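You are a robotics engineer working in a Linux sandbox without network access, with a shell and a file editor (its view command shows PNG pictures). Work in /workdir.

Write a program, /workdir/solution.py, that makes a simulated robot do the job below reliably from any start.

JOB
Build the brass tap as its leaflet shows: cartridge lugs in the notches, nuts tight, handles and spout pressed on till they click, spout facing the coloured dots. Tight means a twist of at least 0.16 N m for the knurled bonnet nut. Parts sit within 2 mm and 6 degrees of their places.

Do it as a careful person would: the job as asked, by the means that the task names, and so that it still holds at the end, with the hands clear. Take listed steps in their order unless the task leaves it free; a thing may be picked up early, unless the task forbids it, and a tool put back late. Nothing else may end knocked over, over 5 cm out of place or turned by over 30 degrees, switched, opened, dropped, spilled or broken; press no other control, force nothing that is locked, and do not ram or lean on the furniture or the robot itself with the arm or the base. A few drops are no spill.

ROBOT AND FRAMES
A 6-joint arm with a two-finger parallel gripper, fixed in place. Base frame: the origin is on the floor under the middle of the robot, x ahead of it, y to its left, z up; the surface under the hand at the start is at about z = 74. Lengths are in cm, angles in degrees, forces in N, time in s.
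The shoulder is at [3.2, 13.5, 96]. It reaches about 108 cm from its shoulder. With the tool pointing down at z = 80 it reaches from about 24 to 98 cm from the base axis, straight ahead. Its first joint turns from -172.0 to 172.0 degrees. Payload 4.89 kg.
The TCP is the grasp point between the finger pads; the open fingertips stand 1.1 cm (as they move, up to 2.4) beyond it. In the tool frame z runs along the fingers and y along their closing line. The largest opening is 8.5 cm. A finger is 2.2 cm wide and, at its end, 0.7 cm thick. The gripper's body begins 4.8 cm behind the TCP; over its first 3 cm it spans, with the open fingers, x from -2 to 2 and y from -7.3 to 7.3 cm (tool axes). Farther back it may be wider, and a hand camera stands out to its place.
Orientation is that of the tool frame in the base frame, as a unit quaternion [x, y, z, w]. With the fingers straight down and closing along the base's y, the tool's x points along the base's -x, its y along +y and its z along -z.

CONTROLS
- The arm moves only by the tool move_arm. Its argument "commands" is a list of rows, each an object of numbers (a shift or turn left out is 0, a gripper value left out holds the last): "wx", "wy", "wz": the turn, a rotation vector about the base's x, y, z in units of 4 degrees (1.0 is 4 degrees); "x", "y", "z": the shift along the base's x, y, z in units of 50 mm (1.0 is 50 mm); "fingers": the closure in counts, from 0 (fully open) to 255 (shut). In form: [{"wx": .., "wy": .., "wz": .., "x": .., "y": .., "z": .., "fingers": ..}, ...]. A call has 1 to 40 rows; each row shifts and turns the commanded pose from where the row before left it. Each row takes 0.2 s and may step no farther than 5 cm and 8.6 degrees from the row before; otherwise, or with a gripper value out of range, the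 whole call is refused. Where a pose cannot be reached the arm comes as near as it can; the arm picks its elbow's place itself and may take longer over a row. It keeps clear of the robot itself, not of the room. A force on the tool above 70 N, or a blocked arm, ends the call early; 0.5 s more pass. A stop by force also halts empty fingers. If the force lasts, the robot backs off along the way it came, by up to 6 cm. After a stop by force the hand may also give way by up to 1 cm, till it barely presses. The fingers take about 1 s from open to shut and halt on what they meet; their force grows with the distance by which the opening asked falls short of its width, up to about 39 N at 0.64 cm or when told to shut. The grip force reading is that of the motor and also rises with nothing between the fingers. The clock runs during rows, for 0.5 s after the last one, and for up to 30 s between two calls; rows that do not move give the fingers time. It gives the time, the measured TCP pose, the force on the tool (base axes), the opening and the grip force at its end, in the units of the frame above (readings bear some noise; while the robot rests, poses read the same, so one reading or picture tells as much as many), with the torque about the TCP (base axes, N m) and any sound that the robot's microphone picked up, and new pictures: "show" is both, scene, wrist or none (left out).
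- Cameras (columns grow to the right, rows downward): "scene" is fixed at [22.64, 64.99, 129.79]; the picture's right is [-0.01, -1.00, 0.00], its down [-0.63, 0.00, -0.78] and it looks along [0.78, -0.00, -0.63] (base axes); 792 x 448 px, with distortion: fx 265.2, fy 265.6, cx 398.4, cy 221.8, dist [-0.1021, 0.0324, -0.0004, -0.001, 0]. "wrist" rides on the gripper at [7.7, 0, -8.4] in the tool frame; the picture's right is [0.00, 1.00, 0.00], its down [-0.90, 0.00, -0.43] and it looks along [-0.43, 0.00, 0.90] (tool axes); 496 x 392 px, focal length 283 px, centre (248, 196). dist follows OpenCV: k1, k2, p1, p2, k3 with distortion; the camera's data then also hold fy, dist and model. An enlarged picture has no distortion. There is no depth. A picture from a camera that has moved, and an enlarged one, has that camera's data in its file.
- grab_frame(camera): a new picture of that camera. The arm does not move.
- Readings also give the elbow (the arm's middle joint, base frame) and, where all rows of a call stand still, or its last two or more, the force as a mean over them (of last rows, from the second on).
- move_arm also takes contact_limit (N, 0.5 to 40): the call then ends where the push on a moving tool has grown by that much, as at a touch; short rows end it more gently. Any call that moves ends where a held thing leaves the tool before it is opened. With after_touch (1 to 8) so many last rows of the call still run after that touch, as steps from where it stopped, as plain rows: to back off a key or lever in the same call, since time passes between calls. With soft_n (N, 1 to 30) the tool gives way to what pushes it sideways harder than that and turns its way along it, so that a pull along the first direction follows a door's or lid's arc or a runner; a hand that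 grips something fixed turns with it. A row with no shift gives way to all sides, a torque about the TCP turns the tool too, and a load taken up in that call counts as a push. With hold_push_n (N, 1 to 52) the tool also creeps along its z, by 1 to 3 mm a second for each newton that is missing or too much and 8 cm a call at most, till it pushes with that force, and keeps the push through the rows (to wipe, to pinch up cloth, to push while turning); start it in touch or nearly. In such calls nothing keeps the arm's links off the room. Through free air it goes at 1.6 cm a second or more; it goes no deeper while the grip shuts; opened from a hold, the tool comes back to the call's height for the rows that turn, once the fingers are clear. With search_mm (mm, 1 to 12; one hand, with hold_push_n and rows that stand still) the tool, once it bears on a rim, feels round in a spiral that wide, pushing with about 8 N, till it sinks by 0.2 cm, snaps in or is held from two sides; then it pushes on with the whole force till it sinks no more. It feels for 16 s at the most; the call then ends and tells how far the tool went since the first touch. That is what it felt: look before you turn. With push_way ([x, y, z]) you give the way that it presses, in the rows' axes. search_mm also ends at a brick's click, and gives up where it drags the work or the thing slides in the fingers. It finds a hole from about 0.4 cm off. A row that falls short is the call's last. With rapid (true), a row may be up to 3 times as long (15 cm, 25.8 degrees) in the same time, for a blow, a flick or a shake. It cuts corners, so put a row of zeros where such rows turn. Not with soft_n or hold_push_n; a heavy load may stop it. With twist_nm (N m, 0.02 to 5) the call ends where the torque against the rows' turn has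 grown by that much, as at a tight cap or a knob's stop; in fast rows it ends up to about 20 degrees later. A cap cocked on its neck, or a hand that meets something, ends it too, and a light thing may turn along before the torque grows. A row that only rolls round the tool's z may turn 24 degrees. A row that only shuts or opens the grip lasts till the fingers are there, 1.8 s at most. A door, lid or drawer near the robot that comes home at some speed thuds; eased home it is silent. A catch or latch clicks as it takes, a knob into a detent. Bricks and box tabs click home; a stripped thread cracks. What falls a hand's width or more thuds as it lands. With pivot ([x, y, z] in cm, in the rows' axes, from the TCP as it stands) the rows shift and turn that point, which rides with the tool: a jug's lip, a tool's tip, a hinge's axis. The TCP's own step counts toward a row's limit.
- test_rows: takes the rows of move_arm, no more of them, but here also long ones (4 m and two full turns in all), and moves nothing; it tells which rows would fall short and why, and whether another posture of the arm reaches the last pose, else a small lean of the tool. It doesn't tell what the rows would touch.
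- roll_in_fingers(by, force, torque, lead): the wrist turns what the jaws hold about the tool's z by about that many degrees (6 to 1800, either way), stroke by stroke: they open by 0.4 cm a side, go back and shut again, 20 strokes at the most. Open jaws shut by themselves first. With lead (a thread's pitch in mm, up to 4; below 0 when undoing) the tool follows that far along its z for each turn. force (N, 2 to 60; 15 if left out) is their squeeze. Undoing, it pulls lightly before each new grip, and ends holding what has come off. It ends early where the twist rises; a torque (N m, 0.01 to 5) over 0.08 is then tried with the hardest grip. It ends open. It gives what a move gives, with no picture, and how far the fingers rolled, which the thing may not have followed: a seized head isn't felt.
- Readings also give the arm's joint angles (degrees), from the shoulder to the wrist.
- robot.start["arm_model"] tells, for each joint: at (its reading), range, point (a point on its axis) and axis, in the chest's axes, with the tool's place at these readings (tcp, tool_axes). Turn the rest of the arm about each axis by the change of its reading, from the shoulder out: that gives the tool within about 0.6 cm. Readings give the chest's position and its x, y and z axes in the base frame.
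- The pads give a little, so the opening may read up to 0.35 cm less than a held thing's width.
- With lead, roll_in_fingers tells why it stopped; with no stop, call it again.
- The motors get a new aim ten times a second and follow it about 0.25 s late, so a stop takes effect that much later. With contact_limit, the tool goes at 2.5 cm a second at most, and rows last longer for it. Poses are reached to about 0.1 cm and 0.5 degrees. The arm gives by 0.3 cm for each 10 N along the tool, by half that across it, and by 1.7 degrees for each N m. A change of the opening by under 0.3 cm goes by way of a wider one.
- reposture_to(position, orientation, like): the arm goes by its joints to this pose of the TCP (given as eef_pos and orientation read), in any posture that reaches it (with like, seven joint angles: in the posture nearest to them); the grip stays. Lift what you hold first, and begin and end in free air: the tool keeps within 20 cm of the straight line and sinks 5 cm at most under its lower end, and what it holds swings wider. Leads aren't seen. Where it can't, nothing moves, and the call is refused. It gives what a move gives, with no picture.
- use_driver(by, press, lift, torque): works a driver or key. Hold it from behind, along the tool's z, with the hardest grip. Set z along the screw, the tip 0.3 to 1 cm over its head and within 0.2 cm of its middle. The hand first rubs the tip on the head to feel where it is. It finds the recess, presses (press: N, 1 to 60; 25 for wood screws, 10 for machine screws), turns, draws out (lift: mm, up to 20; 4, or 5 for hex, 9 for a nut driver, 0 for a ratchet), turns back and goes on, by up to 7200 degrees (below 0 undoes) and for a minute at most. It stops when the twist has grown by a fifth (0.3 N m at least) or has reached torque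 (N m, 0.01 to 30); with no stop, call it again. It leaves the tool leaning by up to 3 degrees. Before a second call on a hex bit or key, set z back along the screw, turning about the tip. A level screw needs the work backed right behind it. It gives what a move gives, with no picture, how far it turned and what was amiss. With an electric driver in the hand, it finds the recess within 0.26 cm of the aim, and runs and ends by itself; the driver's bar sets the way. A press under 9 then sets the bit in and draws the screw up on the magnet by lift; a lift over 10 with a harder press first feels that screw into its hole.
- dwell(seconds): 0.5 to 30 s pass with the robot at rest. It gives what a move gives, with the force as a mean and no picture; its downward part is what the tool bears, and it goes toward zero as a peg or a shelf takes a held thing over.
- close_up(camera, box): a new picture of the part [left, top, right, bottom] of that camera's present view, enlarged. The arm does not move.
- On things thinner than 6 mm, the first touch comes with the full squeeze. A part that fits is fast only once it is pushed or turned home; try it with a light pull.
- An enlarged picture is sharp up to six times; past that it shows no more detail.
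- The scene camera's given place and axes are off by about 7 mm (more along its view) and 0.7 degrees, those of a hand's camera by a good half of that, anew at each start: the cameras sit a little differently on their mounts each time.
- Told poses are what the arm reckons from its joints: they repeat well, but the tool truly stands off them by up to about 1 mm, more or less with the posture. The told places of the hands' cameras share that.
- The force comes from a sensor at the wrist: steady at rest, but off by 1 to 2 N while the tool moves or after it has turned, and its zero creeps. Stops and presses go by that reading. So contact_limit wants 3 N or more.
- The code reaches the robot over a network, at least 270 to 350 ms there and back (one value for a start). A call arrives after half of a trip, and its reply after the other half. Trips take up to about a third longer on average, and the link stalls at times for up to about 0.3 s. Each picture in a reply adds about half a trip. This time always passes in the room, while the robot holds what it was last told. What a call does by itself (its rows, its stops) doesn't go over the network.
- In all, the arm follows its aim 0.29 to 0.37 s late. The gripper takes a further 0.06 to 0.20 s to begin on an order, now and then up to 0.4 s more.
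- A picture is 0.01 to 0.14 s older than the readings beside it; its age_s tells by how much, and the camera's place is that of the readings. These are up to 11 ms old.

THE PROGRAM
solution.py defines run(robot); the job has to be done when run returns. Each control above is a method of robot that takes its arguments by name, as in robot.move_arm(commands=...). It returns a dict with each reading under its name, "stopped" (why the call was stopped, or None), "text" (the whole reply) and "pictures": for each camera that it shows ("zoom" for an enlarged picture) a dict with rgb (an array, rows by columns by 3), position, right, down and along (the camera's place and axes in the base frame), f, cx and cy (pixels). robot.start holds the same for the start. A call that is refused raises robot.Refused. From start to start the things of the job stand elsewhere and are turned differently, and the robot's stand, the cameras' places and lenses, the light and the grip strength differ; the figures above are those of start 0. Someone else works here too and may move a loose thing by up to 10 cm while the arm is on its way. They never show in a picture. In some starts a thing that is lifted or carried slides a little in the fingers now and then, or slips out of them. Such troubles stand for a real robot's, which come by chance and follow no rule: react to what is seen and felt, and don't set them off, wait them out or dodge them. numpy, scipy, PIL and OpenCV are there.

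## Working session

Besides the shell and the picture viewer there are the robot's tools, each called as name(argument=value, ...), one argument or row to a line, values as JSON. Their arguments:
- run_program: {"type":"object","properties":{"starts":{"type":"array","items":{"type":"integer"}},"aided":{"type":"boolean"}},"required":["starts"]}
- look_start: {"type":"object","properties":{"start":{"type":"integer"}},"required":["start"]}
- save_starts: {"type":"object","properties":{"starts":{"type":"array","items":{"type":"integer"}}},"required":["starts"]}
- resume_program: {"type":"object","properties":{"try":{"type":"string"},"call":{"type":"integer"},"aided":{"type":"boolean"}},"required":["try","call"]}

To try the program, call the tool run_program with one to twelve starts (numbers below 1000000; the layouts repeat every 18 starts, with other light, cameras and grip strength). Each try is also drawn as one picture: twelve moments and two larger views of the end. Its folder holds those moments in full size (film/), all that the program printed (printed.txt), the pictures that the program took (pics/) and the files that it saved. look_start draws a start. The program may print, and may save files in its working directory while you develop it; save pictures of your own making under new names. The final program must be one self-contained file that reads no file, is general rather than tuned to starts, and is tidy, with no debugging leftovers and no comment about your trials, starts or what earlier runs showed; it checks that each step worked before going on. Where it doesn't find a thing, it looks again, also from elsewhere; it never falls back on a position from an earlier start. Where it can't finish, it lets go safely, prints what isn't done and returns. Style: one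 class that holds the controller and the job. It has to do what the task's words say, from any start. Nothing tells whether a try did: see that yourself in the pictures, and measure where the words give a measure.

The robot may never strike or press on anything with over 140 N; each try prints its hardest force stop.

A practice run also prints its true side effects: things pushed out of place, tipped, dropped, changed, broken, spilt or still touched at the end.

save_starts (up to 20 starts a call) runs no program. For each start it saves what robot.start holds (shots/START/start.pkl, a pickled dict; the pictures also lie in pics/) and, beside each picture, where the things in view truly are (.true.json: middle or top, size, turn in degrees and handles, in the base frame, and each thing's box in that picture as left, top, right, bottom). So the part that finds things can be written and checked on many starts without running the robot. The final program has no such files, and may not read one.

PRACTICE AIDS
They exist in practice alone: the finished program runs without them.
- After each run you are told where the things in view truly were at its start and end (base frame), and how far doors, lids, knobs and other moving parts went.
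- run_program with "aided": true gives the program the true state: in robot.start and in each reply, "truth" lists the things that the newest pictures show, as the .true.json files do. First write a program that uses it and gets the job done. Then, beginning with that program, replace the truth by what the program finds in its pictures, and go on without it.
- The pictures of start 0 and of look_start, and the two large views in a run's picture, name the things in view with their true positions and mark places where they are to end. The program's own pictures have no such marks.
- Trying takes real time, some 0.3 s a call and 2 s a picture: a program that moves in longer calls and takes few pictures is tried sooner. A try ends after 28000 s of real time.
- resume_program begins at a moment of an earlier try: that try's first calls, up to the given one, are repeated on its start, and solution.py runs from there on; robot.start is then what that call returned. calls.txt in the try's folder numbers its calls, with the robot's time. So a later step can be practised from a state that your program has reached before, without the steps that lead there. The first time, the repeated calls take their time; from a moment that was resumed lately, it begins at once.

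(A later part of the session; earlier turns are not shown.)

```bash
cd /workdir && cat src/10_head.py src/20_shapes.py
```

```text
"""Builds the brass bar tap: cartridges, bonnet nuts, handles, collar and spout.

Lengths are in cm and angles in degrees. Poses are 4 x 4 matrices in the robot's base frame.
The tap frame has its origin on the table under the middle post, x pointing away from the
coloured dots and y towards the red one. A part's frame has its origin in the middle of its foot.
"""
from itertools import product
from types import SimpleNamespace as Record

import cv2
import numpy as np
from scipy.optimize import least_squares
from scipy.spatial.transform import Rotation

X, Y, Z = np.eye(3)


def unit(v):
    return v / (np.linalg.norm(v, axis=-1, keepdims=True) + 1e-12)


def angle(a, b):
    return np.degrees(np.arccos(np.clip(np.sum(unit(a) * unit(b), -1), -1, 1)))


def ramp(values, low, high):
    return np.clip((values - low) / (high - low), 0, 1)


def pose(position=(0, 0, 0), axes=np.eye(3)):
    result = np.eye(4)
    result[:3, :3], result[:3, 3] = axes, position
    return result


def turn(vector):
    return pose(axes=cv2.Rodrigues(np.radians(np.asarray(vector, float)))[0])


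def turn_of(matrix):
    return Rotation.from_matrix(matrix[:3, :3]).as_rotvec(degrees=True)


def turn_about(point, vector):
    return pose(point) @ turn(vector) @ pose(-np.asarray(point))


def swing(a, b):
    """The shortest turn that takes direction a to direction b."""
    axis = np.cross(a, b)
    if np.linalg.norm(axis) < 1e-9:
        axis = np.cross(a, (0.6, 0.8, 0.01))
    return unit(axis) * angle(a, b)


def inverse(frame):
    return pose(-frame[:3, 3] @ frame[:3, :3], frame[:3, :3].T)


def apply(frame, points):
    return np.asarray(points, float) @ frame[:3, :3].T + frame[:3, 3]


def ring(angles):
    angles = np.radians(angles)
    return np.stack([np.cos(angles), np.sin(angles), np.zeros_like(angles)], -1)


def grid(*ranges):
    return np.array(list(product(*ranges)), float)


def box(low, high):
    """A solid is (pose of its middle, half sizes, whether it is round about its z)."""
    low, high = np.array(low, float), np.array(high, float)
    return pose((low + high) / 2), (high - low) / 2, False


def rod(start, end, radius):
    start, end = np.array(start, float), np.array(end, float)
    half = np.array([radius, radius, np.linalg.norm(end - start) / 2])
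    return pose((start + end) / 2) @ turn(swing(Z, end - start)), half, True


def placed(frame, solids):
    return [(frame @ middle, half, is_round) for middle, half, is_round in solids]


def distance_to(solids, points):
    """The signed distance from each point to the nearest solid."""
    nearest = np.full(points.shape[:-1], 99.0)
    for middle, half, is_round in solids:
        local = np.abs((points - middle[:3, 3]) @ middle[:3, :3])
        if is_round:
            local[..., 0], local[..., 1] = np.hypot(local[..., 0], local[..., 1]), -99
        local -= half
        outside = np.sqrt((np.maximum(local, 0) ** 2).sum(-1))
        nearest = np.minimum(nearest, outside + np.minimum(local.max(-1), 0))
    return nearest


# The robot.
MOUNT = pose((7.69, 0, -8.42)) @ turn(-25.5 * Y) @ turn(90 * Z)
FULL_OPENING = 8.52
PAD_HALF, PAD_LENGTH = 1.1, 3.75
SHOULDER = np.array([6.0, 0.0, 96.0])
UPPER_ARM, FOREARM, SIDE_STEP, WRIST_LINK, HAND_LENGTH = 42.5, 39.2, 13.4, 10.0, 24.2

# The tap body and what is fixed around it, in the tap frame.
TABLE_LEVEL = 74.0
BOARD_TOP, BLOCK_TOP, PLATE_TOP, SOCKET_TOP, POST_TOP = 1.17, 5.6, 7.1, 9.75, 10.3
SIDE = {"red": 7.5, "blue": -7.5}
DOTS = {colour: np.array([-4.15, y, 5.66]) for colour, y in SIDE.items()}
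DOT_RADIUS = 0.89
TABLE = box((-35.5, -62, -4), (46, 62, 0))
BOARD = box((-9, -37, -1), (21, 37, BOARD_TOP))
BLOCK = box((-5.5, -12.5, 0), (5.5, 12.5, BLOCK_TOP))
BRASS_BODY = [box((-2.5, -7.5, 5), (2.5, 7.5, PLATE_TOP)), rod((0, 0, 7), (0, 0, POST_TOP), 1.48)] + [
    rod((0, y, 5), (0, y, top), radius) for y in SIDE.values() for top, radius in ((PLATE_TOP, 2.5), (SOCKET_TOP, 1.4))]
RESTS = [box((6, 19, 0), (10, 32, 2.2)), box((-5.2, -30.7, 0), (8.1, -29.5, 2.8)),
         box((4.75, -22.7, 0), (8.1, -21.5, 2.8))]
WALLS = [box((46, -90, -50), (60, 150, 150)), box((-90, -75, -50), (60, -62, 150)), box((24, -62, 62), (46, 62, 70))]
LEAFLET_WIDTH, LEAFLET_LENGTH, LEAFLET_LEAN, LEAFLET_DEPTH = 42.0, 29.7, 27.0, 19.3
CLUTTER_TOP = 7.4
CLUTTER = box((-35.5, -62, 0), (46, 62, CLUTTER_TOP))
STATIONS = [(2, -26), (2, 0), (2, 28), (15, 30), (15, 3), (15, -24)]
OUTER_STATIONS = [(-14, -24), (-14, 0), (-14, 24), (-6, 47), (16, 47), (28, 34), (28, -34), (6, -46)]

# The parts. An outline lists (radius, height, stuff of the surface up to the next corner).
BRASS, PAINT, DARK = range(3)
OUTLINES = {
    "cartridge": [(0, 0, PAINT), (0.97, 0.08, PAINT), (1.01, 0.67, DARK), (1.01, 0.84, PAINT), (1, 2.7, PAINT),
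                  (0.74, 2.7, BRASS), (0.75, 4, BRASS), (0.65, 4.12, BRASS), (0.4, 4.1, BRASS), (0.4, 5.49, BRASS),
                  (0.3, 5.6, BRASS), (0, 5.6, BRASS)],
    "nut": [(1.4, 0.05, BRASS), (1.8, 0.03, BRASS), (1.83, 1.2, BRASS), (1.8, 1.41, BRASS), (1.66, 1.6, BRASS),
            (0.81, 1.55, DARK), (0.8, 1.25, BRASS), (1.35, 1.25, BRASS), (1.4, 0.05, BRASS)],
    "handle": [(0, 1.5, DARK), (0.8, 1.5, DARK), (0.88, 0, BRASS), (1.79, 0.02, BRASS), (1.86, 0.16, BRASS),
               (1.88, 2, BRASS), (1.83, 2.35, PAINT), (1.84, 2.8, PAINT), (1.76, 2.95, PAINT), (0, 3.1, PAINT)],
    "collar": [(1.55, 0.05, BRASS), (2.28, 0, BRASS), (2.3, 0.7, BRASS), (1.85, 2.1, BRASS), (1.56, 2.1, BRASS),
               (1.55, 0.05, BRASS)],
    "spout": [(0, 0, DARK), (0.78, 0, BRASS), (0.9, 0.15, BRASS), (0.9, 0.7, DARK), (0.9, 0.9, BRASS),
              (0.9, 1.5, DARK), (0.9, 1.7, BRASS), (0.9, 2.85, BRASS), (1.72, 2.85, BRASS), (1.72, 3.75, BRASS),
              (0.95, 4.3, BRASS), (0.95, 15.55, None), (0, 15.55, None)],
}
OUTLET = [(0, 0, DARK), (1.07, 0, BRASS), (1.07, 1.7, BRASS), (0.95, 1.7, BRASS), (0.95, 4.15, None), (0, 4.15, None)]
BEND_RADIUS, BEND_HEIGHT, TUBE_RADIUS = 5.0, 15.55, 0.95
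LUGS = [box((0.9, -0.2, 2.32), (1.3, 0.2, 2.7)), box((-1.3, -0.2, 2.32), (-0.9, 0.2, 2.7))]
# The cylinders that fill a part: from which height to which, and their radius.
BULK = {"cartridge": [(0, 2.7, 1.01), (2.7, 4.12, 0.75), (4.1, 5.6, 0.4)], "nut": [(0, 1.6, 1.83)],
        "handle": [(0, 3.1, 1.88)], "collar": [(0, 1.2, 2.3), (1.2, 2.1, 2.1)],
        "spout": [(0, BEND_HEIGHT, TUBE_RADIUS), (2.85, 4.2, 1.72)]}
# Where a part is held: its width there, and from which height to which.
GRIPS = {"cartridge": (1.5, 2.82, 4.08), "nut": (3.66, 0.25, 1.4), "handle": (3.76, 0.7, 2.3),
         "collar": (4.6, 0.18, 0.9), "spout": (1.9, 9.2, 11.6)}
GRIPS_FROM_FOOT = {"cartridge": (2.02, 0.15, 2.1), "nut": (3.66, 0.1, 1.35), "handle": (3.76, 0.2, 2.5),
                   "collar": (4.6, 0.0, 1.85)}
# The heights of a part's foot in the tap frame: where it meets the tap, where it comes to rest, and at the end.
LEVELS = {"cartridge": (SOCKET_TOP, 7.4, 7.1), "nut": (12.7, 9.1, 8.6), "handle": (12.7, 10.42, 10.42),
          "collar": (POST_TOP, 7.1, 7.1), "spout": (POST_TOP, 7.5, 7.5)}
STEPS = [("cartridge", "red"), ("cartridge", "blue"), ("nut", "red"), ("nut", "blue"), ("handle", "red"),
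         ("handle", "blue"), ("collar", None), ("spout", None)]
PAINTED = ("cartridge", "handle")
NUT_TORQUE, NUT_PITCH_MM = 0.25, 1.5
CELL = 0.02
PART_TURNS = [turn(heading * Z) @ turn(lean * Y) for lean in range(0, 181, 15)
              for heading in np.linspace(0, 360, max(1, round(20 * np.sin(np.radians(lean)))), endpoint=False)]
SPOUT_TURNS = [turn(heading * Z) @ turn(tip * X + roll * Y) @ turn(side * X) for heading in range(0, 360, 10)
               for side in (-90, 90) for tip, roll in ((0, 0), (-22, 0), (22, 0), (0, -28), (0, 28))]


def lathe(outline, frame=np.eye(4), spacing=0.3):
    """Samples a turned piece as rows of creases, barrels and skin.

    A crease is (point, course, length), a barrel (middle, axis, length, radius, flare)
    and a bit of skin (point, normal, area, stuff).
    """
    creases, barrels, skin = [], [], []
    for (r0, h0, stuff), (r1, h1, _) in zip(outline, outline[1:]):
        if stuff is None:
            continue
        length = np.hypot(r1 - r0, h1 - h0)
        count = int(2 * np.pi * r0 / spacing)
        for out in ring(np.arange(count) * 360 / max(count, 1)):
            creases.append([*(out * r0 + h0 * Z), *np.cross(Z, out), 2 * np.pi * r0 / count])
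        steps = int(np.ceil(length / spacing))
        for t in (np.arange(steps) + 0.5) / steps:
            r, h = r0 + (r1 - r0) * t, h0 + (h1 - h0) * t
            if h1 - h0 > 0.19:
                barrels.append([0, 0, h, *Z, length / steps, r, (r1 - r0) / (h1 - h0)])
            count = max(int(2 * np.pi * r / spacing / 1.3), 4)
            for out in ring(np.arange(count) * 360 / count):
                normal = (out * (h1 - h0) - Z * (r1 - r0)) / length
                skin.append([*(out * r + h * Z), *normal, 2 * np.pi * r / count * length / steps, stuff])
    rows = [np.array(creases).reshape(-1, 7), np.array(barrels), np.array(skin)]
    for row in rows:
        row[:, :3], row[:, 3:6] = apply(frame, row[:, :3]), row[:, 3:6] @ frame[:3, :3].T
    return rows


def make_shape(kind):
    """A part's model: what the camera can see of it, and the solids that fill it."""
    outline = OUTLINES[kind]
    pieces = [lathe(outline, spacing=0.45 if kind == "spout" else 0.3)]
    solids = [rod(low * Z, high * Z, radius) for low, high, radius in BULK[kind]]
    if kind == "spout":
        outlet = pose((-2 * BEND_RADIUS, 0, BEND_HEIGHT - OUTLET[-1][1]))
        pieces.append(lathe(OUTLET, outlet, 0.45))
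        solids += placed(outlet, [rod(0 * Z, OUTLET[-1][1] * Z, OUTLET[1][0])])
        for bend in np.arange(5, 180, 10.0):
            frame = turn_about((-BEND_RADIUS, 0, BEND_HEIGHT), -bend * Y) @ pose(BEND_HEIGHT * Z)
            pieces.append(lathe([(TUBE_RADIUS, -0.44, BRASS), (TUBE_RADIUS, 0.44, BRASS)], frame, 0.45))
            pieces[-1][0] = np.empty((0, 7))
            if bend % 30 == 15:
                solids += placed(frame, [rod(-1.55 * Z, 1.55 * Z, TUBE_RADIUS + 0.1)])
    creases, barrels, skin = (np.vstack(rows) for rows in zip(*pieces))
    lugs = lug_faces = np.empty((0, 7))
    if kind == "cartridge":
        solids += LUGS
        flanks = [[x, y, h, *X, 0.1] for x, y, h in product((1.08, 1.16, 1.24), (-0.2, 0.2), (2.32, 2.7))]
        tips = [[1.3, y, h, *Y, 0.1] for y, h in product((-0.1, 0, 0.1), (2.32, 2.7))]
        corners = [[1.3, y, h, *Z, 0.1] for y, h in product((-0.2, 0.2), (2.43, 2.54, 2.65))]
        lugs = np.array(flanks + tips + corners)
        lug_faces = np.array([[1.2, y, 2.7, *Z, 0] for y in (-0.1, 0.1)] + [[1.3, y, 2.54, *X, 0] for y in (-0.1, 0.1)])
        lugs, lug_faces = (np.vstack([rows, rows * (-1, 1, 1, 1, 1, 1, 1)]) for rows in (lugs, lug_faces))
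    section = np.zeros((int(17 / CELL), int(2.5 / CELL)), np.uint8)
    cv2.fillPoly(section, [np.round(np.array([corner[:2] for corner in outline]) / CELL).astype(np.int32)], 1)
    hull = np.vstack([creases[:, :3], lugs[:, :3], skin[:, :3]])
    middle = np.array([-BEND_RADIUS, 0, BEND_HEIGHT + 1]) if kind == "spout" else hull[:, 2].max() / 2 * Z
    return Record(creases=creases, lugs=lugs, lug_faces=lug_faces, barrels=barrels, skin=skin, solids=solids,
                  fins=LUGS if len(lugs) else [],
                  section=cv2.erode(section, np.ones((4, 4), np.uint8)), hull=hull, sparse_skin=hull[::7],
                  height=hull[:, 2].max(), middle=middle, radius=np.linalg.norm(hull - middle, axis=1).max())
```

```bash
cd /workdir && cat src/30_arm.py
```

```text
class TapBuilder:
    """Finds the parts with the wrist camera and assembles them in the leaflet's order."""

    def __init__(self, robot):
        self.robot = robot
        self.reading_bias = np.zeros(3)
        self.camera_fix = np.eye(4)
        self.tap = None
        self.leaflet = None
        self.shapes = {kind: make_shape(kind) for kind in OUTLINES}
        self.loose = []
        self.fitted = []
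        self.held = None
        self.clicked = False
        self.take_reading(robot.start)
        self.first_view = self.take_view(robot.start["pictures"]["wrist"], trust=1.0)

    # ------------------------------------------------------------------ the arm

    def take_reading(self, reply):
        self.reply = reply
        self.tool = pose(reply["eef_pos"] + self.reading_bias, Rotation.from_quat(reply["orientation"]).as_matrix())
        self.width = reply["width"]
        self.force = np.array(reply["ft_force"], float)
        self.clicked = self.clicked or any(word in str(reply.get("heard")) for word in ("snap", "click"))
        if self.held and "left the tool" in (reply["stopped"] or ""):
            self.lose_hold()

    def lose_hold(self):
        kind, self.held = self.held.kind, None
        raise RuntimeError(f"the {kind} left the fingers")

    def send(self, rows, **options):
        """Runs rows of (shift, turn); returns whether they all ran."""
        commands = [dict(zip(("x", "y", "z", "wx", "wy", "wz"), map(float, np.r_[shift / 5, spin / 4])))
                    for shift, spin in rows]
        for first in range(0, len(commands), 40):
            self.take_reading(self.robot.move_arm(commands=commands[first:first + 40], **options))
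            if self.reply["stopped"]:
                return False
        return True

    def follow(self, poses, **options):
        before = [self.tool] + list(poses[:-1])
        return self.send([(b[:3, 3] - a[:3, 3], turn_of(b @ inverse(a))) for a, b in zip(before, poses)], **options)

    def move(self, goal, step=3.5, **options):
        return self.follow(self.line(self.tool, goal, step), **options)

    def set_fingers(self, width):
        counts = int(np.clip(round((FULL_OPENING - width) * 30), 0, 255))
        self.take_reading(self.robot.move_arm(commands=[{"fingers": counts}]))

    @staticmethod
    def arm_plane(position, pointing):
        """The wrist's middle, the arm's outward and sideways directions, and the fifth joint's axis."""
        wrist = position - HAND_LENGTH * pointing
        offset = wrist[..., :2] - SHOULDER[:2]
        reach = np.maximum(np.linalg.norm(offset, axis=-1), SIDE_STEP)
        heading = np.degrees(np.arctan2(offset[..., 1], offset[..., 0]) - np.arcsin(SIDE_STEP / reach))
        outward, sideways = ring(heading), ring(heading + 90)
        return wrist, outward, sideways, unit(np.cross(pointing, sideways))

    def roll_of(self, tools):
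        """The last joint's angle at these tool poses."""
        fifth = self.arm_plane(tools[..., :3, 3], tools[..., :3, 2])[3]
        return np.degrees(np.arctan2(np.sum(fifth * tools[..., :3, 1], -1), -np.sum(fifth * tools[..., :3, 0], -1)))

    def tool_at(self, position, pointing, roll):
        back = -self.arm_plane(position, pointing)[3]
        return pose(position, np.stack([back, np.cross(pointing, back), pointing], 1)) @ turn(roll * Z)

    def arm_joints(self, tools):
        """The wrist, the link before it, the forearm's end and the elbow, and whether the arm gets there."""
        wrist, outward, sideways, fifth = self.arm_plane(tools[..., :3, 3], tools[..., :3, 2])
        link = wrist - WRIST_LINK * fifth
        end = link - SIDE_STEP * sideways
        span = np.linalg.norm(end - SHOULDER, axis=-1, keepdims=True)
        along = unit(end - SHOULDER)
        foot = (span ** 2 + UPPER_ARM ** 2 - FOREARM ** 2) / (2 * span)
        elbow = SHOULDER + foot * along + np.sqrt(np.maximum(UPPER_ARM ** 2 - foot ** 2, 0)) * np.cross(along, sideways)
        reachable = ((span[..., 0] < UPPER_ARM + FOREARM - 0.9) & (np.sum((end - SHOULDER) * outward, -1) > 12)
                     & (span[..., 0] > 20) & (np.abs(self.roll_of(tools)) < 166) & (tools[..., 2, 2] < -0.45))
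        return wrist, link, end, elbow, reachable

    def line(self, start, goal, step):
        """Poses along a straight way, with the last joint turning through its own range."""
        rolls = self.roll_of(np.array([start, goal]))
        lean = swing(start[:3, 2], goal[:3, 2])
        length = np.linalg.norm(goal[:3, 3] - start[:3, 3])
        count = int(np.ceil(max(length / step, np.linalg.norm(turn_of(goal @ inverse(start))) / 7.5, 1)))
        while True:
            poses = [self.tool_at(start[:3, 3] * (1 - t) + goal[:3, 3] * t, apply(turn(lean * t), start[:3, 2]),
                                  rolls[0] * (1 - t) + rolls[1] * t) for t in np.arange(1, count + 1) / count]
            widest = max(np.linalg.norm(turn_of(b @ inverse(a))) for a, b in zip([start] + poses, poses))
            if widest < 8.3:
                return poses
            count = int(count * widest / 8) + 1

    # ------------------------------------------------------------------ keeping clear

    @staticmethod
    def fingertip(width):
        """How far the fingertips stand beyond the grasp point at this opening."""
        return np.sqrt(5.715 ** 2 - (width / 2 - 0.65) ** 2) - 3.285

    def hand_balls(self, width):
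        """Balls (x, y, z, radius) in the tool frame that fill the fingers, the gripper and the camera."""
        tip, half = self.fingertip(width), width / 2
        finger = [grid(np.linspace(-PAD_HALF, PAD_HALF, 4), (half, half + 0.75), (tip, tip - 0.8, tip - 1.8), (0,))]
        for out, back, radius in ((0.95, 1.4, 0.6), (1.15, 2.5, 0.75), (1.45, 3.6, 0.9), (2.0, 4.8, 1.1)):
            finger.append(grid((radius - 1.3, 1.3 - radius), (half + out,), (tip - back,), (radius,)))
        finger.append([(0, 2.4 + half * 0.7, -4.6, 1.6), (0, 4.2 + half / 4, -6.6, 2.1), (0, 4.9, -9.2, 2.1)])
        finger = np.vstack(finger)
        body = [(0, -2, -6.8, 2.1), (0, 2, -6.8, 2.1), (0, 0, -10.5, 4), (0, 0, -14, 4), (0, 0, -18, 4.3),
                (-4.4, 0, -8.6, 2.3), (-4.4, 0, -11.5, 2.3), (8.3, 0, -9.6, 2.3), (5.5, 0, -11.3, 1.2)]
        return np.vstack([finger, finger * (1, -1, 1, 1), body])

    def obstacles(self, without=None):
        if self.tap is None:
            return [box((-200, -200, 0), (200, 200, TABLE_LEVEL + 15))]
        solids = placed(self.tap, [TABLE, BOARD, BLOCK] + BRASS_BODY + RESTS + WALLS) + self.leaflet_solids()
        return solids + [solid for part in self.loose + self.fitted if part is not without for solid in self.solids_of(part)]

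    def keep_out(self):
        """The obstacles, and the layer over the table in which a loose part may stand unseen."""
        return self.obstacles() + ([] if self.tap is None else placed(self.tap, [CLUTTER]))

    def leaflet_solids(self):
        """The leaflet, or all the room that it may take up while it hasn't been seen."""
        frame, half = (self.tap @ pose(22 * X), 40) if self.leaflet is None else (self.leaflet, LEAFLET_WIDTH / 2 + 0.5)
        prop = [box((0.52 * top, -half, top - 5), (LEAFLET_DEPTH, half, top)) for top in range(5, 26, 5)]
        return placed(frame, prop + placed(turn(LEAFLET_LEAN * Y), [box((-0.3, -half, 0), (0.3, half, LEAFLET_LENGTH))]))

    def solids_of(self, part):
        return placed(part.pose, self.shapes[part.kind].solids)

    def clearance(self, tools, solids, width=None, with_load=True):
        """The least gap between the robot and the solids at each tool pose; -9 where it can't be reached."""
        tools = np.asarray(tools).reshape(-1, 4, 4)
        balls = self.hand_balls(self.width if width is None else width)
        if self.held and with_load:
            skin = self.shapes[self.held.kind].sparse_skin
            balls = np.vstack([balls, np.c_[apply(self.held.in_hand, skin), np.zeros(len(skin))]])
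        wrist, link, end, elbow, reachable = self.arm_joints(tools)
        arm = [wrist, wrist - 4 * tools[:, :3, 2], (wrist + link) / 2, link, link + (link - wrist) * 0.3,
               (link + end) / 2] + [end + (elbow - end) * t for t in np.arange(0, 0.8, 0.1)]
        points = np.concatenate([balls[:, :3] @ tools[:, :3, :3].transpose(0, 2, 1) + tools[:, None, :3, 3],
                                 np.stack(arm, 1)], 1)
        radii = np.r_[balls[:, 3], np.full(len(arm), 5.0)]
        return np.where(reachable, (distance_to(solids, points) - radii).min(1), -9.0)

    def route(self, goal):
        """The corners of a clear way to the goal, or None."""
        solids = self.keep_out()
        start = self.tool
        gaps = np.minimum(self.clearance([start, goal], solids), 1.8) - 0.25
        top = max(start[2, 3], goal[2, 3])
        ways = [[goal]]
        for inward, rise in product((0, 6, 14), (0, 3, 6, 10, 15, 21, 28)):
            way = []
            for end in (start, goal):
                position = end[:3, 3] - inward * unit((end[:3, 3] - SHOULDER) * (1, 1, 0))
                position[2] = top + rise
                way.append(pose(position, end[:3, :3]))
            ways.append(way + [goal])
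        for way in ways:
            for a, b in zip([start] + way, way):
                poses = np.array(self.line(a, b, 1.2))
                need = np.minimum(1.5, np.minimum(*[gap + 0.12 * np.linalg.norm(poses[:, :3, 3] - end[:3, 3], axis=1)
                                                    for gap, end in zip(gaps, (start, goal))]))
                if np.any(self.clearance(poses, solids) < need):
                    break
            else:
                return [b for a, b in zip([start] + way, way) if not np.allclose(a, b, atol=1e-3)]
        return None

    def travel(self, goal):
        """Goes to the goal round all known things; returns whether it got there."""
        way = self.route(goal)
        if way is not None and not all(self.move(corner) for corner in way):
            raise RuntimeError(f"the arm was stopped: {self.reply['stopped']}")
        return way is not None

    def withdraw(self, least=3.0):
        """Backs the hand and its load out of the layer of loose parts by the clearest straight way."""
        balls = self.hand_balls(self.width)
        lowest = np.min(apply(self.tool, balls[:, :3])[:, 2] - balls[:, 3])
        if self.held:
            lowest = min(lowest, apply(self.tool @ self.held.in_hand, self.shapes[self.held.kind].hull)[:, 2].min())
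        rise = max(least, self.tap[2, 3] + CLUTTER_TOP + 1 - lowest)
        back = -self.tool[:3, 2]
        ways = [[pose(t * rise * way / way[2]) @ self.tool for t in np.linspace(0.15, 1, 10)]
                for way in (Z, Z + back, back, back - 0.5 * unit((self.tool[:3, 3] - SHOULDER) * (1, 1, 0)))]
        gaps = [min(self.clearance(way, self.obstacles()).min(), 0.4) - 0.1 * rank for rank, way in enumerate(ways)]
        goal = ways[int(np.argmax(gaps))][-1]
        self.move(pose((goal - self.tool)[:3, 3] * min(1, 2.5 / rise)) @ self.tool, step=0.9)
        self.move(goal, step=2.5)
```

```bash
cd /workdir && cat src/40_camera.py src/50_fit.py
```

```text
    # ------------------------------------------------------------------ the camera

    def take_view(self, picture, trust=0.3):
        """Wraps a wrist picture; its pose is steadier than the arm's own reading and corrects that."""
        axes = np.stack([picture["right"], picture["down"], picture["along"]], 1)
        told = pose(picture["position"], Rotation.from_matrix(axes).as_matrix())
        self.tool = told @ inverse(MOUNT)
        self.reading_bias += trust * (self.tool[:3, 3] - self.reply["eef_pos"] - self.reading_bias)
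        return Record(rgb=picture["rgb"], told=told, camera=told @ self.camera_fix, f=picture["f"], tool=self.tool,
                      centre=np.array([picture["cx"], picture["cy"]]) - 0.5, width=self.width, cache={})

    def snap(self):
        return self.take_view(self.robot.grab_frame(camera="wrist")["pictures"]["wrist"])

    def lens_at(self, tool):
        """What the whole wrist picture would be at this tool pose, without its pixels."""
        return Record(camera=tool @ MOUNT @ self.camera_fix, f=self.first_view.f, centre=self.first_view.centre,
                      tool=tool, width=self.width)

    def zoom(self, point, radius):
        """An enlarged picture of the ball round a point."""
        lens = self.lens_at(self.tool)
        size = np.array(self.first_view.rgb.shape[1::-1])
        middle, depth = self.project(lens, point)
        stretch = np.hypot(1, np.linalg.norm(middle - lens.centre) / lens.f)
        half = size / 2 * np.clip(lens.f * radius * stretch / max(depth, 1) / (size[1] / 2), 0.17, 1)
        middle = np.clip(middle, half, size - half)
        corners = [int(round(v)) for v in np.r_[middle - half, middle + half]]
        return self.take_view(self.robot.close_up(camera="wrist", box=corners)["pictures"]["zoom"])

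    @staticmethod
    def project(view, points):
        local = (points - view.camera[:3, 3]) @ view.camera[:3, :3]
        return local[..., :2] / np.maximum(local[..., 2:], 1e-3) * view.f + view.centre, local[..., 2]

    @staticmethod
    def rays(view, pixels):
        flat = (np.asarray(pixels, float) - view.centre) / view.f
        return unit(np.concatenate([flat, np.ones_like(flat[..., :1])], -1)) @ view.camera[:3, :3].T

    def on_level(self, view, pixels, level):
        rays = self.rays(view, pixels)
        return view.camera[:3, 3] + rays * (level - view.camera[2, 3]) / np.minimum(rays[..., 2:], -1e-3)

    @staticmethod
    def sample(image, pixels):
        """The image's values at these pixels; zero outside it."""
        flat = pixels.reshape(-1, pixels.shape[-2], 2).astype(np.float32)
        values = cv2.remap(image, flat[..., 0], flat[..., 1], cv2.INTER_LINEAR)
        return values.reshape(pixels.shape[:-1] + image.shape[2:])

    def materials(self, view):
        """How much each pixel looks like brass, red, blue or wood, from colour ratios that shadows leave alone."""
        if "materials" not in view.cache:
            rgb = cv2.GaussianBlur(view.rgb.astype(np.float32), (0, 0), 0.8)
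            logs = np.log(rgb + 3)
            redness, warmth = logs[..., 0] - logs[..., 1], logs[..., 1] - logs[..., 2]
            lit = ramp(rgb.max(-1), 12, 26)
            brass = ramp(warmth - redness, 0.29, 0.45) * lit
            red = ramp(redness - warmth, 0.2, 0.4) * ramp(redness, 0.4, 0.6) * lit
            view.cache["materials"] = {
                "brass": brass, "red": red, "blue": ramp(-redness - warmth, 0.15, 0.45) * lit,
                "glare": ramp(rgb[..., :2].min(-1), 225, 245),
                "wood": ramp(redness + warmth, 0.45, 0.6) * (1 - brass) * (1 - red)}
        return view.cache["materials"]

    def pose_to_see(self, target, ranges, avoid=(), slant=25, rows=(90, 140, 190)):
        """Clear tool poses that show the target from a new direction, best first."""
        outward = unit((target - SHOULDER) * (1, 1, 0))
        tools = []
        for lean, roll, row in product((0, 15, 30, 45), range(-150, 151, 30), rows):
            tool = self.tool_at(target + 10 * Z, apply(turn(lean * np.cross(outward, Z)), -Z), roll)
            lens = self.lens_at(tool)
            ray = self.rays(lens, (lens.centre[0], row))
            tools += [pose(target - reach * ray - lens.camera[:3, 3]) @ tool for reach in ranges]
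        tools = np.array(tools)
        sight = target - (tools @ MOUNT)[:, :3, 3]
        cost = (np.abs(np.linalg.norm(sight, axis=1) - ranges[0]) + np.abs(angle(sight, -Z) - slant) / 5
                + angle(tools[:, :3, 2], -Z) / 8 + np.abs(self.roll_of(tools) - self.roll_of(self.tool)) / 40
                + np.abs(self.roll_of(tools)) / 60)
        for view in avoid:
            cost += np.maximum(0, 36 - angle(sight, target - view.camera[:3, 3])) * 0.8
        solids = self.keep_out()
        screens = [solid for solid in self.obstacles() if distance_to([solid], target) > 1.5]
        way = target - unit(sight)[:, None] * np.arange(2, 14, 1.0)[:, None]
        cost += 6 * np.maximum(0, 2.2 - distance_to(screens, way).min(1))
        order = [i for i in np.argsort(cost) if self.arm_joints(tools[i])[4]]
        return (tools[i] for i in order if self.clearance(tools[i], solids)[0] > 2)

    def go_and_see(self, target, ranges, **options):
        """Takes the camera to where it sees the target; returns whether it got there."""
        return any(self.travel(tool) for tool, _ in zip(self.pose_to_see(target, ranges, **options), range(6)))

    # ------------------------------------------------------------------ the tap body

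    def dot_outline(self, view, colour):
        """Pixels round the edge of a coloured dot near where it is expected, or None."""
        material = self.materials(view)[colour]
        spot = apply(self.tap, DOTS[colour])
        outlines = cv2.findContours((material > 0.5).astype(np.uint8), cv2.RETR_EXTERNAL, cv2.CHAIN_APPROX_NONE)[0]
        for outline in sorted(outlines, key=len, reverse=True)[:4]:
            edge = self.on_level(view, outline[:, 0], spot[2])[:, :2].astype(np.float32)
            middle, radius = cv2.minEnclosingCircle(edge)
            if (abs(radius - DOT_RADIUS) < 0.2 and cv2.contourArea(edge) > 0.8 * np.pi * radius ** 2
                    and np.linalg.norm(middle - spot[:2]) < 2):
                spokes = np.r_[middle, spot[2]] + ring(np.arange(0, 360, 9.0))[:, None] * np.linspace(
                    radius - 0.2, radius + 0.2, 41)[:, None]
                pixels = self.project(view, spokes)[0]
                logs = np.log(cv2.GaussianBlur(self.sample(view.rgb, pixels).astype(np.float32), (7, 1), 1.5) + 3)
                change = np.gradient(logs - logs.mean(-1, keepdims=True), axis=1)
                return pixels[np.arange(len(pixels)), np.linalg.norm(change, axis=-1).argmax(1)]
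        return None

    def tap_from_dots(self, view):
        """The tap's pose from a red and a blue dot on wood with the brass plate behind them, or None."""
        materials, spots = self.materials(view), {}
        for colour in SIDE:
            _, _, stats, middles = cv2.connectedComponentsWithStats((materials[colour] > 0.5).astype(np.uint8))
            spots[colour] = [self.on_level(view, middle, TABLE_LEVEL + BLOCK_TOP)
                             for middle, area in zip(middles[1:], stats[1:, 4]) if area > 12]
        probes = [(DOTS[c] + 0.5 * ring(np.arange(0, 360, 45.0)), c) for c in SIDE]
        probes += [(DOTS[c] + 1.5 * ring(np.array([60.0, 90, 120, 240, 270, 300])), "wood") for c in SIDE]
        probes += [(grid((-4.2,), range(-5, 6), (BLOCK_TOP,)), "wood"),
                   (grid((-1.8, 1.8), range(-8, 9), (PLATE_TOP,)), "brass")]
        best, best_score = None, 0.3
        for red, blue in product(spots["red"], spots["blue"]):
            if abs(np.linalg.norm(red - blue) - 15) < 1.5:
                side = unit(red - blue)
                tap = pose((red + blue) / 2, np.stack([np.cross(side, Z), side, Z], 1)) @ pose(-DOTS["red"] * (1, 0, 1))
                score = min(self.sample(materials[name], self.project(view, apply(tap, points))[0]).mean()
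                            for points, name in probes)
                if score > best_score:
                    best, best_score = tap, score
        return best

    def find_tap(self):
        """Sweeps the camera over the table until it shows the tap body."""
        self.set_fingers(FULL_OPENING)
        self.tap = self.tap_from_dots(self.first_view)
        headings = (15, 40, -10, 65, -35)
        for radius, heading in product((56, 42), headings):
            if self.tap is None and self.travel(self.tool_at(radius * ring(float(heading)) + 106 * Z, -Z, 0)):
                self.tap = self.tap_from_dots(self.snap())
        return self.tap is not None

    def calibrate(self):
        """Finds the camera's true mounting and the tap's exact pose from the dots, seen from all round."""
        seen = []
        stations = ((0, 0, 20), (0, 22, 19), (-75, 10, 22), (-140, 20, 21), (0, -15, 27), (75, 10, 22), (140, 20, 21))
        for yaw, pitch, reach in stations:
            tool = self.tap @ turn(yaw * Z) @ turn((180 + pitch) * Y)
            camera = tool @ MOUNT
            tool = pose(apply(self.tap, (-4.15, 0, 7)) - reach * camera[:3, 2] - camera[:3, 3]) @ tool
            lifts = [pose(rise * Z) @ tool for rise in range(0, 9, 2)]
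            clear = [lifted for lifted in lifts if self.clearance(lifted, self.obstacles())[0] > 3.5]
            if clear and self.travel(clear[0]):
                for colour in SIDE:
                    view = self.zoom(apply(self.tap, DOTS[colour]), 2.6)
                    outline = self.dot_outline(view, colour)
                    if outline is not None:
                        seen.append((view, colour, outline))
                if len({colour for _, colour, _ in seen}) == 2:
                    misfit = self.fit_calibration(seen)
        return len(seen) >= 7 and misfit < 0.05

    def fit_calibration(self, seen):
        def unpack(values):
            return pose(values[:3]) @ turn(values[3:6]), pose(values[6:9]) @ turn(values[9] * Z)

        def misfits(values):
            fix, tap = unpack(values)
            errors = []
            for view, colour, outline in seen:
                view.camera = view.told @ fix
                spot = apply(tap, DOTS[colour])
                errors.append(np.linalg.norm(self.on_level(view, outline, spot[2]) - spot, axis=1) - values[10])
            return np.concatenate(errors + [values[:6] * 0.04, [0.02 * (values[8] - TABLE_LEVEL)]])

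        start = np.r_[self.camera_fix[:3, 3], turn_of(self.camera_fix), self.tap[:3, 3], turn_of(self.tap)[2], DOT_RADIUS]
        result = least_squares(misfits, start, loss="soft_l1", f_scale=0.03)
        self.camera_fix, self.tap = unpack(result.x)
        return np.median(np.abs(result.fun))

    # ------------------------------------------------------------------ fitting a part's model to pictures

    def finger_solids(self, view):
        tip, half = self.fingertip(view.width), view.width / 2
        return placed(view.tool, [box((-1.2, low, tip - 6), (1.2, low + 2, tip + 0.03)) for low in (half, -half - 2)])

    def in_sight(self, shape, frame, view, rows, screens):
        """The rows whose points neither the part nor the screens hide, turned into the base frame."""
        toward = unit(apply(inverse(frame), view.camera[:3, 3]) - rows[:, :3])
        way = rows[:, None, :3] + toward[:, None] * np.geomspace(0.1, 4, 22)[:, None]
        hidden = self.sample(shape.section, np.stack([np.hypot(way[..., 0], way[..., 1]), way[..., 2]], -1) / CELL).any(1)
        if screens is not None:
            hidden |= distance_to(shape.fins, way[:, :12:2]).min(1) < -0.015
            way = apply(frame, rows[:, None, :3] + toward[:, None] * np.geomspace(0.3, 9, 14)[:, None])
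            hidden |= distance_to(screens + self.finger_solids(view), way).min(1) < 0
            pixels = self.project(view, apply(frame, rows[:, :3]))[0]
            hidden |= np.any((pixels < 3) | (pixels > np.array(view.rgb.shape[1::-1]) - 4), axis=1)
        rows = rows[~hidden]
        return np.c_[apply(frame, rows[:, :3]), rows[:, 3:6] @ frame[:3, :3].T, rows[:, 6:]]

    def edges_of(self, shape, frame, view, screens=None, lugs=False):
        """Rows of (point, course, length) along the edges that the view would show."""
        middle, axis, length, radius, flare = np.split(shape.barrels, [3, 6, 7, 8], axis=1)
        eye = apply(inverse(frame), view.camera[:3, 3]) - middle
        height = np.sum(eye * axis, 1, keepdims=True)
        front = eye - height * axis
        cosine = (radius + flare * height) / np.linalg.norm(front, axis=1, keepdims=True)
        rows = [shape.creases] + [shape.lugs] * lugs
        for side in (-1, 1):
            out = cosine * unit(front) + side * np.sqrt(np.maximum(1 - cosine ** 2, 0)) * np.cross(axis, unit(front))
            rows.append(np.c_[middle + radius * out, unit(axis + flare * out), length][np.abs(cosine[:, 0]) < 0.97])
        return self.in_sight(shape, frame, view, np.vstack(rows), screens)

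    def across_edges(self, view, edges):
        """The edges' pixels, their normals in the picture, their seen lengths and the pixels to a cm."""
        pixels, depth = self.project(view, edges[:, :3])
        scale = view.f / np.maximum(depth, 1)
        course = (self.project(view, edges[:, :3] + 0.01 * edges[:, 3:6])[0] - pixels) * 100
        return pixels, unit(course[:, ::-1] * (1, -1)), edges[:, 6] * np.linalg.norm(course, axis=1) / scale, scale

    def skin_of(self, shape, frame, view, screens=None):
        """The pixels, seen areas and stuff of the bits of surface that the view would show."""
        skin = shape.skin.copy()
        skin[:, 6] *= np.sum(skin[:, 3:6] * unit(apply(inverse(frame), view.camera[:3, 3]) - skin[:, :3]), 1)
        skin = self.in_sight(shape, frame, view, skin[skin[:, 6] > 0.004], screens)
        return self.project(view, skin[:, :3])[0], skin[:, 6], skin[:, 7].astype(int)

    def likeness(self, view, colour):
        """For brass, paint and dark surfaces, how much each pixel speaks for (1) or against (-1) them."""
        found = self.materials(view)
        brass = np.maximum(found["brass"], 0.7 * found["glare"])
        paint = found[colour] if colour else 0 * brass
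        return np.dstack([np.maximum(2 * brass - 1, -0.5 * found["wood"] - (1 - found["wood"])),
                          np.maximum(2 * paint - 1, found["glare"] - 1), 0 * brass])

    @staticmethod
    def tones(rgb):
        """A picture's brightness and colour on scales where equal steps are equally telling."""
        logs = np.log(cv2.GaussianBlur(rgb.astype(np.float32), (0, 0), 0.7) + 14)
        grey = logs.mean(-1, keepdims=True)
        return 0.5 * grey + 1.5 * (logs - grey)

    def contrasts(self, view, edges, window):
        """The contrast along each edge at offsets across it, with the offsets in cm."""
        if "tones" not in view.cache:
            view.cache["tones"] = self.tones(view.rgb)
        pixels, normals, _, scale = self.across_edges(view, edges)
        step = max(0.5 / scale.mean(), window / 14)
        offsets = np.arange(-int(window / step) - 3, int(window / step) + 4) * step
        across = pixels[:, None] + (normals * scale[:, None])[:, None] * offsets[:, None]
        along = (normals[:, ::-1] * (1, -1) * scale[:, None])[:, None]
        limit = np.array(view.rgb.shape[1::-1]) - 1
        tones = sum(self.sample(view.cache["tones"], np.clip(across + shift * along, 0, limit))
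                    for shift in (-0.06, 0, 0.06)) / 3
        return np.linalg.norm(tones[:, 4:] + tones[:, 3:-1] - tones[:, 1:-3] - tones[:, :-4], axis=-1) / 2, offsets[2:-2]

    def refine(self, kind, frame, views, windows, screens=(), prior=None, lugs=False):
        """Moves the model till its edges lie on those in the pictures.

        The prior is (pose, point of the part, frame, spreads along and about that frame's axes).
        """
        shape = self.shapes[kind]
        for window in windows:
            pivot = apply(frame, shape.middle)
            rows, targets, weights = [], [], []
            for view in views:
                edges = self.edges_of(shape, frame, view, list(screens), lugs)
                if len(edges) < 5:
                    continue
                pixels, normals, lengths, scale = self.across_edges(view, edges)
                contrast, offsets = self.contrasts(view, edges, window)
                before, here, after = contrast[:, :-2], contrast[:, 1:-1], contrast[:, 2:]
                appeal = np.minimum(here, 0.3) * (here >= np.maximum(before, after)) / (1 + (offsets[1:-1] / window * 2) ** 2)
                best = np.arange(len(edges)), appeal.argmax(1)
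                nudge = (after - before)[best] / np.maximum(2 * (2 * here - before - after)[best], 1e-6)
                targets.append(offsets[1:-1][best[1]] + np.clip(nudge, -0.5, 0.5) * (offsets[1] - offsets[0]))
                weights.append(lengths * ramp(here[best], 0.03, 0.2) * (appeal[best] > 0))
                pull = np.c_[normals, -np.sum(normals * (pixels - view.centre), 1) / view.f] @ view.camera[:3, :3].T
                rows.append(np.c_[pull, np.radians(np.cross(edges[:, :3] - pivot, pull))])
            if not rows:
                break
            rows, targets, weights = np.vstack(rows), np.concatenate(targets), np.concatenate(weights)
            tie, slack = np.diag([1, 1, 1, 0.05, 0.05, 0.05]) * 0.08, np.zeros(6)
            if prior is not None:
                expected, point, basis, spreads = prior
                anchor, axes = apply(frame, point), basis[:3, :3].T
                lever = np.radians(np.cross(np.eye(3), anchor - pivot).T)
                tie = np.block([[axes, axes @ lever], [0 * axes, axes]]) * 0.03 / np.array(spreads)[:, None]
                slack = np.r_[axes @ (apply(expected, point) - anchor), axes @ turn_of(expected @ inverse(frame))]
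                slack *= 0.03 / np.array(spreads)
            change = np.zeros(6)
            for _ in range(4):
                trusted = weights / (1 + ((targets - rows @ change) / (0.35 * window)) ** 2)
                change = np.linalg.solve(rows.T @ (rows * trusted[:, None]) + tie.T @ tie,
                                         rows.T @ (targets * trusted) + tie.T @ slack)
            frame = pose(change[:3]) @ turn_about(pivot, change[3:]) @ frame
        return frame

    def judge(self, kind, colour, frame, views, screens=()):
        """The evidence for the part at this pose, and the shares of its edges and its colours that are there."""
        shape, sums = self.shapes[kind], np.zeros(4)
        for view in views:
            edges = self.edges_of(shape, frame, view, list(screens))
            pixels, areas, stuff = self.skin_of(shape, frame, view, list(screens))
            if min(len(edges), len(pixels)) > 5:
                lengths = self.across_edges(view, edges)[2]
                found = ramp(self.contrasts(view, edges, 0.03)[0].max(1), 0.04, 0.2)
                votes = self.sample(self.likeness(view, colour), pixels)[np.arange(len(stuff)), stuff]
                sums += lengths @ found, lengths.sum(), areas @ votes, areas.sum()
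        return sums[0] - 0.45 * sums[1] + 1.5 * sums[2], sums[0] / max(sums[1], 1), sums[2] / max(sums[3], 1)

    def coarse_poses(self, kind, colour, spot, views, turns, span):
        """For each turn of the part, the place near the spot that suits the pictures best; best first."""
        shape = self.shapes[kind]
        cell = max(0.1, span / 18)
        shifts = grid(*[np.arange(-span, span + cell, 1.5 * cell)] * 3)
        shifts = shifts[np.linalg.norm(shifts, axis=1) < span]
        smalls = []
        for view in views:
            middle, depth = self.project(view, spot)
            zoom, half, reach = depth / view.f / cell, int((span + shape.radius) / cell * 1.5), int(1.3 * span / cell)
            warp = np.c_[zoom * np.eye(2), half - zoom * middle]
            shrunk = [cv2.warpAffine(cv2.GaussianBlur(image, (0, 0), 0.45 / zoom), warp, (2 * half, 2 * half),
                                     borderMode=cv2.BORDER_REPLICATE) for image in (view.rgb, self.likeness(view, colour))]
            slopes = np.gradient(self.tones(shrunk[0]), axis=(1, 0))
            layers = [ramp(np.linalg.norm(slopes[0] * c + slopes[1] * s, axis=-1), 0.02, 0.08) - 0.45
                      for c, s, _ in ring(np.arange(0, 180, 22.5)).astype(np.float32)]
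            layers = np.array(layers + list(1.5 * np.moveaxis(shrunk[1], -1, 0)))
            small = Record(camera=view.camera, f=view.f * zoom, centre=warp @ np.r_[view.centre, 1])
            small.patches = np.lib.stride_tricks.sliding_window_view(layers, (2 * reach + 1,) * 2, axis=(1, 2))
            small.moved, small.reach = self.project(small, spot + shifts)[0] - half + reach, reach
            smalls.append(small)
        ranked = []
        for frame in turns:
            frame = pose(spot) @ frame @ pose(-shape.middle)
            lowest = apply(frame, shape.hull)[:, 2].min() + shifts[:, 2]
            total = -20 * np.maximum(self.tap[2, 3] - 0.2 - lowest, 0)
            for small in smalls:
                pixels, normals, lengths, _ = self.across_edges(small, self.edges_of(shape, frame, small))
                layer = np.round(np.arctan2(normals[:, 1], normals[:, 0]) * 8 / np.pi).astype(int) % 8
                bits, areas, stuff = self.skin_of(shape, frame, small)
                at = np.clip(np.round(np.vstack([pixels, bits])).astype(int) - small.reach, 0, small.patches.shape[1] - 1)
                scores = np.tensordot(np.r_[lengths, areas].astype(np.float32),
                                      small.patches[np.r_[layer, 8 + stuff], at[:, 1], at[:, 0]], 1)
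                total = total + self.sample(scores, small.moved)
            ranked.append((total.max(), pose(shifts[total.argmax()]) @ frame))
        return [frame for _, frame in sorted(ranked, key=lambda entry: -entry[0])]

    def align_lugs(self, colour, frame, views, screens=()):
        """Turns a cartridge about its axis till its lugs lie on those in the pictures."""
        shape, scores = self.shapes["cartridge"], []
        turns = [frame @ turn(spin * Z) for spin in np.arange(-90, 90, 3.0)]
        for turned in turns:
            score = 0
            for view in views:
                edges = self.in_sight(shape, turned, view, shape.lugs, list(screens))
                faces = self.in_sight(shape, turned, view, shape.lug_faces, list(screens))
                if min(len(edges), len(faces)):
                    found = ramp(self.contrasts(view, edges, 0.02)[0].max(1), 0.03, 0.2)
                    painted = self.sample(self.materials(view)[colour], self.project(view, faces[:, :3])[0])
                    score += self.across_edges(view, edges)[2] @ (found - 0.3) + 0.1 * np.sum(painted - 0.9)
            scores.append(score)
        return turns[int(np.argmax(scores))]

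    def recognise(self, kinds, colour, spot, views, span=2.0):
        """The kind and pose of the part near the spot, lying any way round, with what judge says of it."""
        screens = self.screens_near(spot)
        found = []
        for kind in kinds:
            tried = []
            for frame in self.coarse_poses(kind, colour, spot, views, SPOUT_TURNS if kind == "spout" else PART_TURNS, span):
                if len(tried) < 7 and all(np.abs(frame - other)[:3, ::2][:, kind != "spout":].max() > 0.2 for other in tried):
                    tried.append(frame)
                    wide = (1.0, 0.8, 0.6, 0.4) if kind == "spout" else ()
                    frame = self.refine(kind, frame, views, wide + (0.3, 0.25, 0.2, 0.15, 0.1, 0.07), screens)
                    found.append((self.judge(kind, colour, frame, views, screens), kind, frame))
        verdict, kind, frame = max(found, key=lambda entry: entry[0][0])
        if kind == "cartridge":
            frame = self.align_lugs(colour, frame, views, screens)
        return kind, self.refine(kind, frame, views, (0.07, 0.05, 0.05), screens, lugs=True), verdict

    def screens_near(self, spot):
        """The furniture that may hide a bit of a part at this spot."""
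        return [solid for solid in placed(self.tap, [BOARD, BLOCK] + RESTS) if distance_to([solid], spot) < 7]
```

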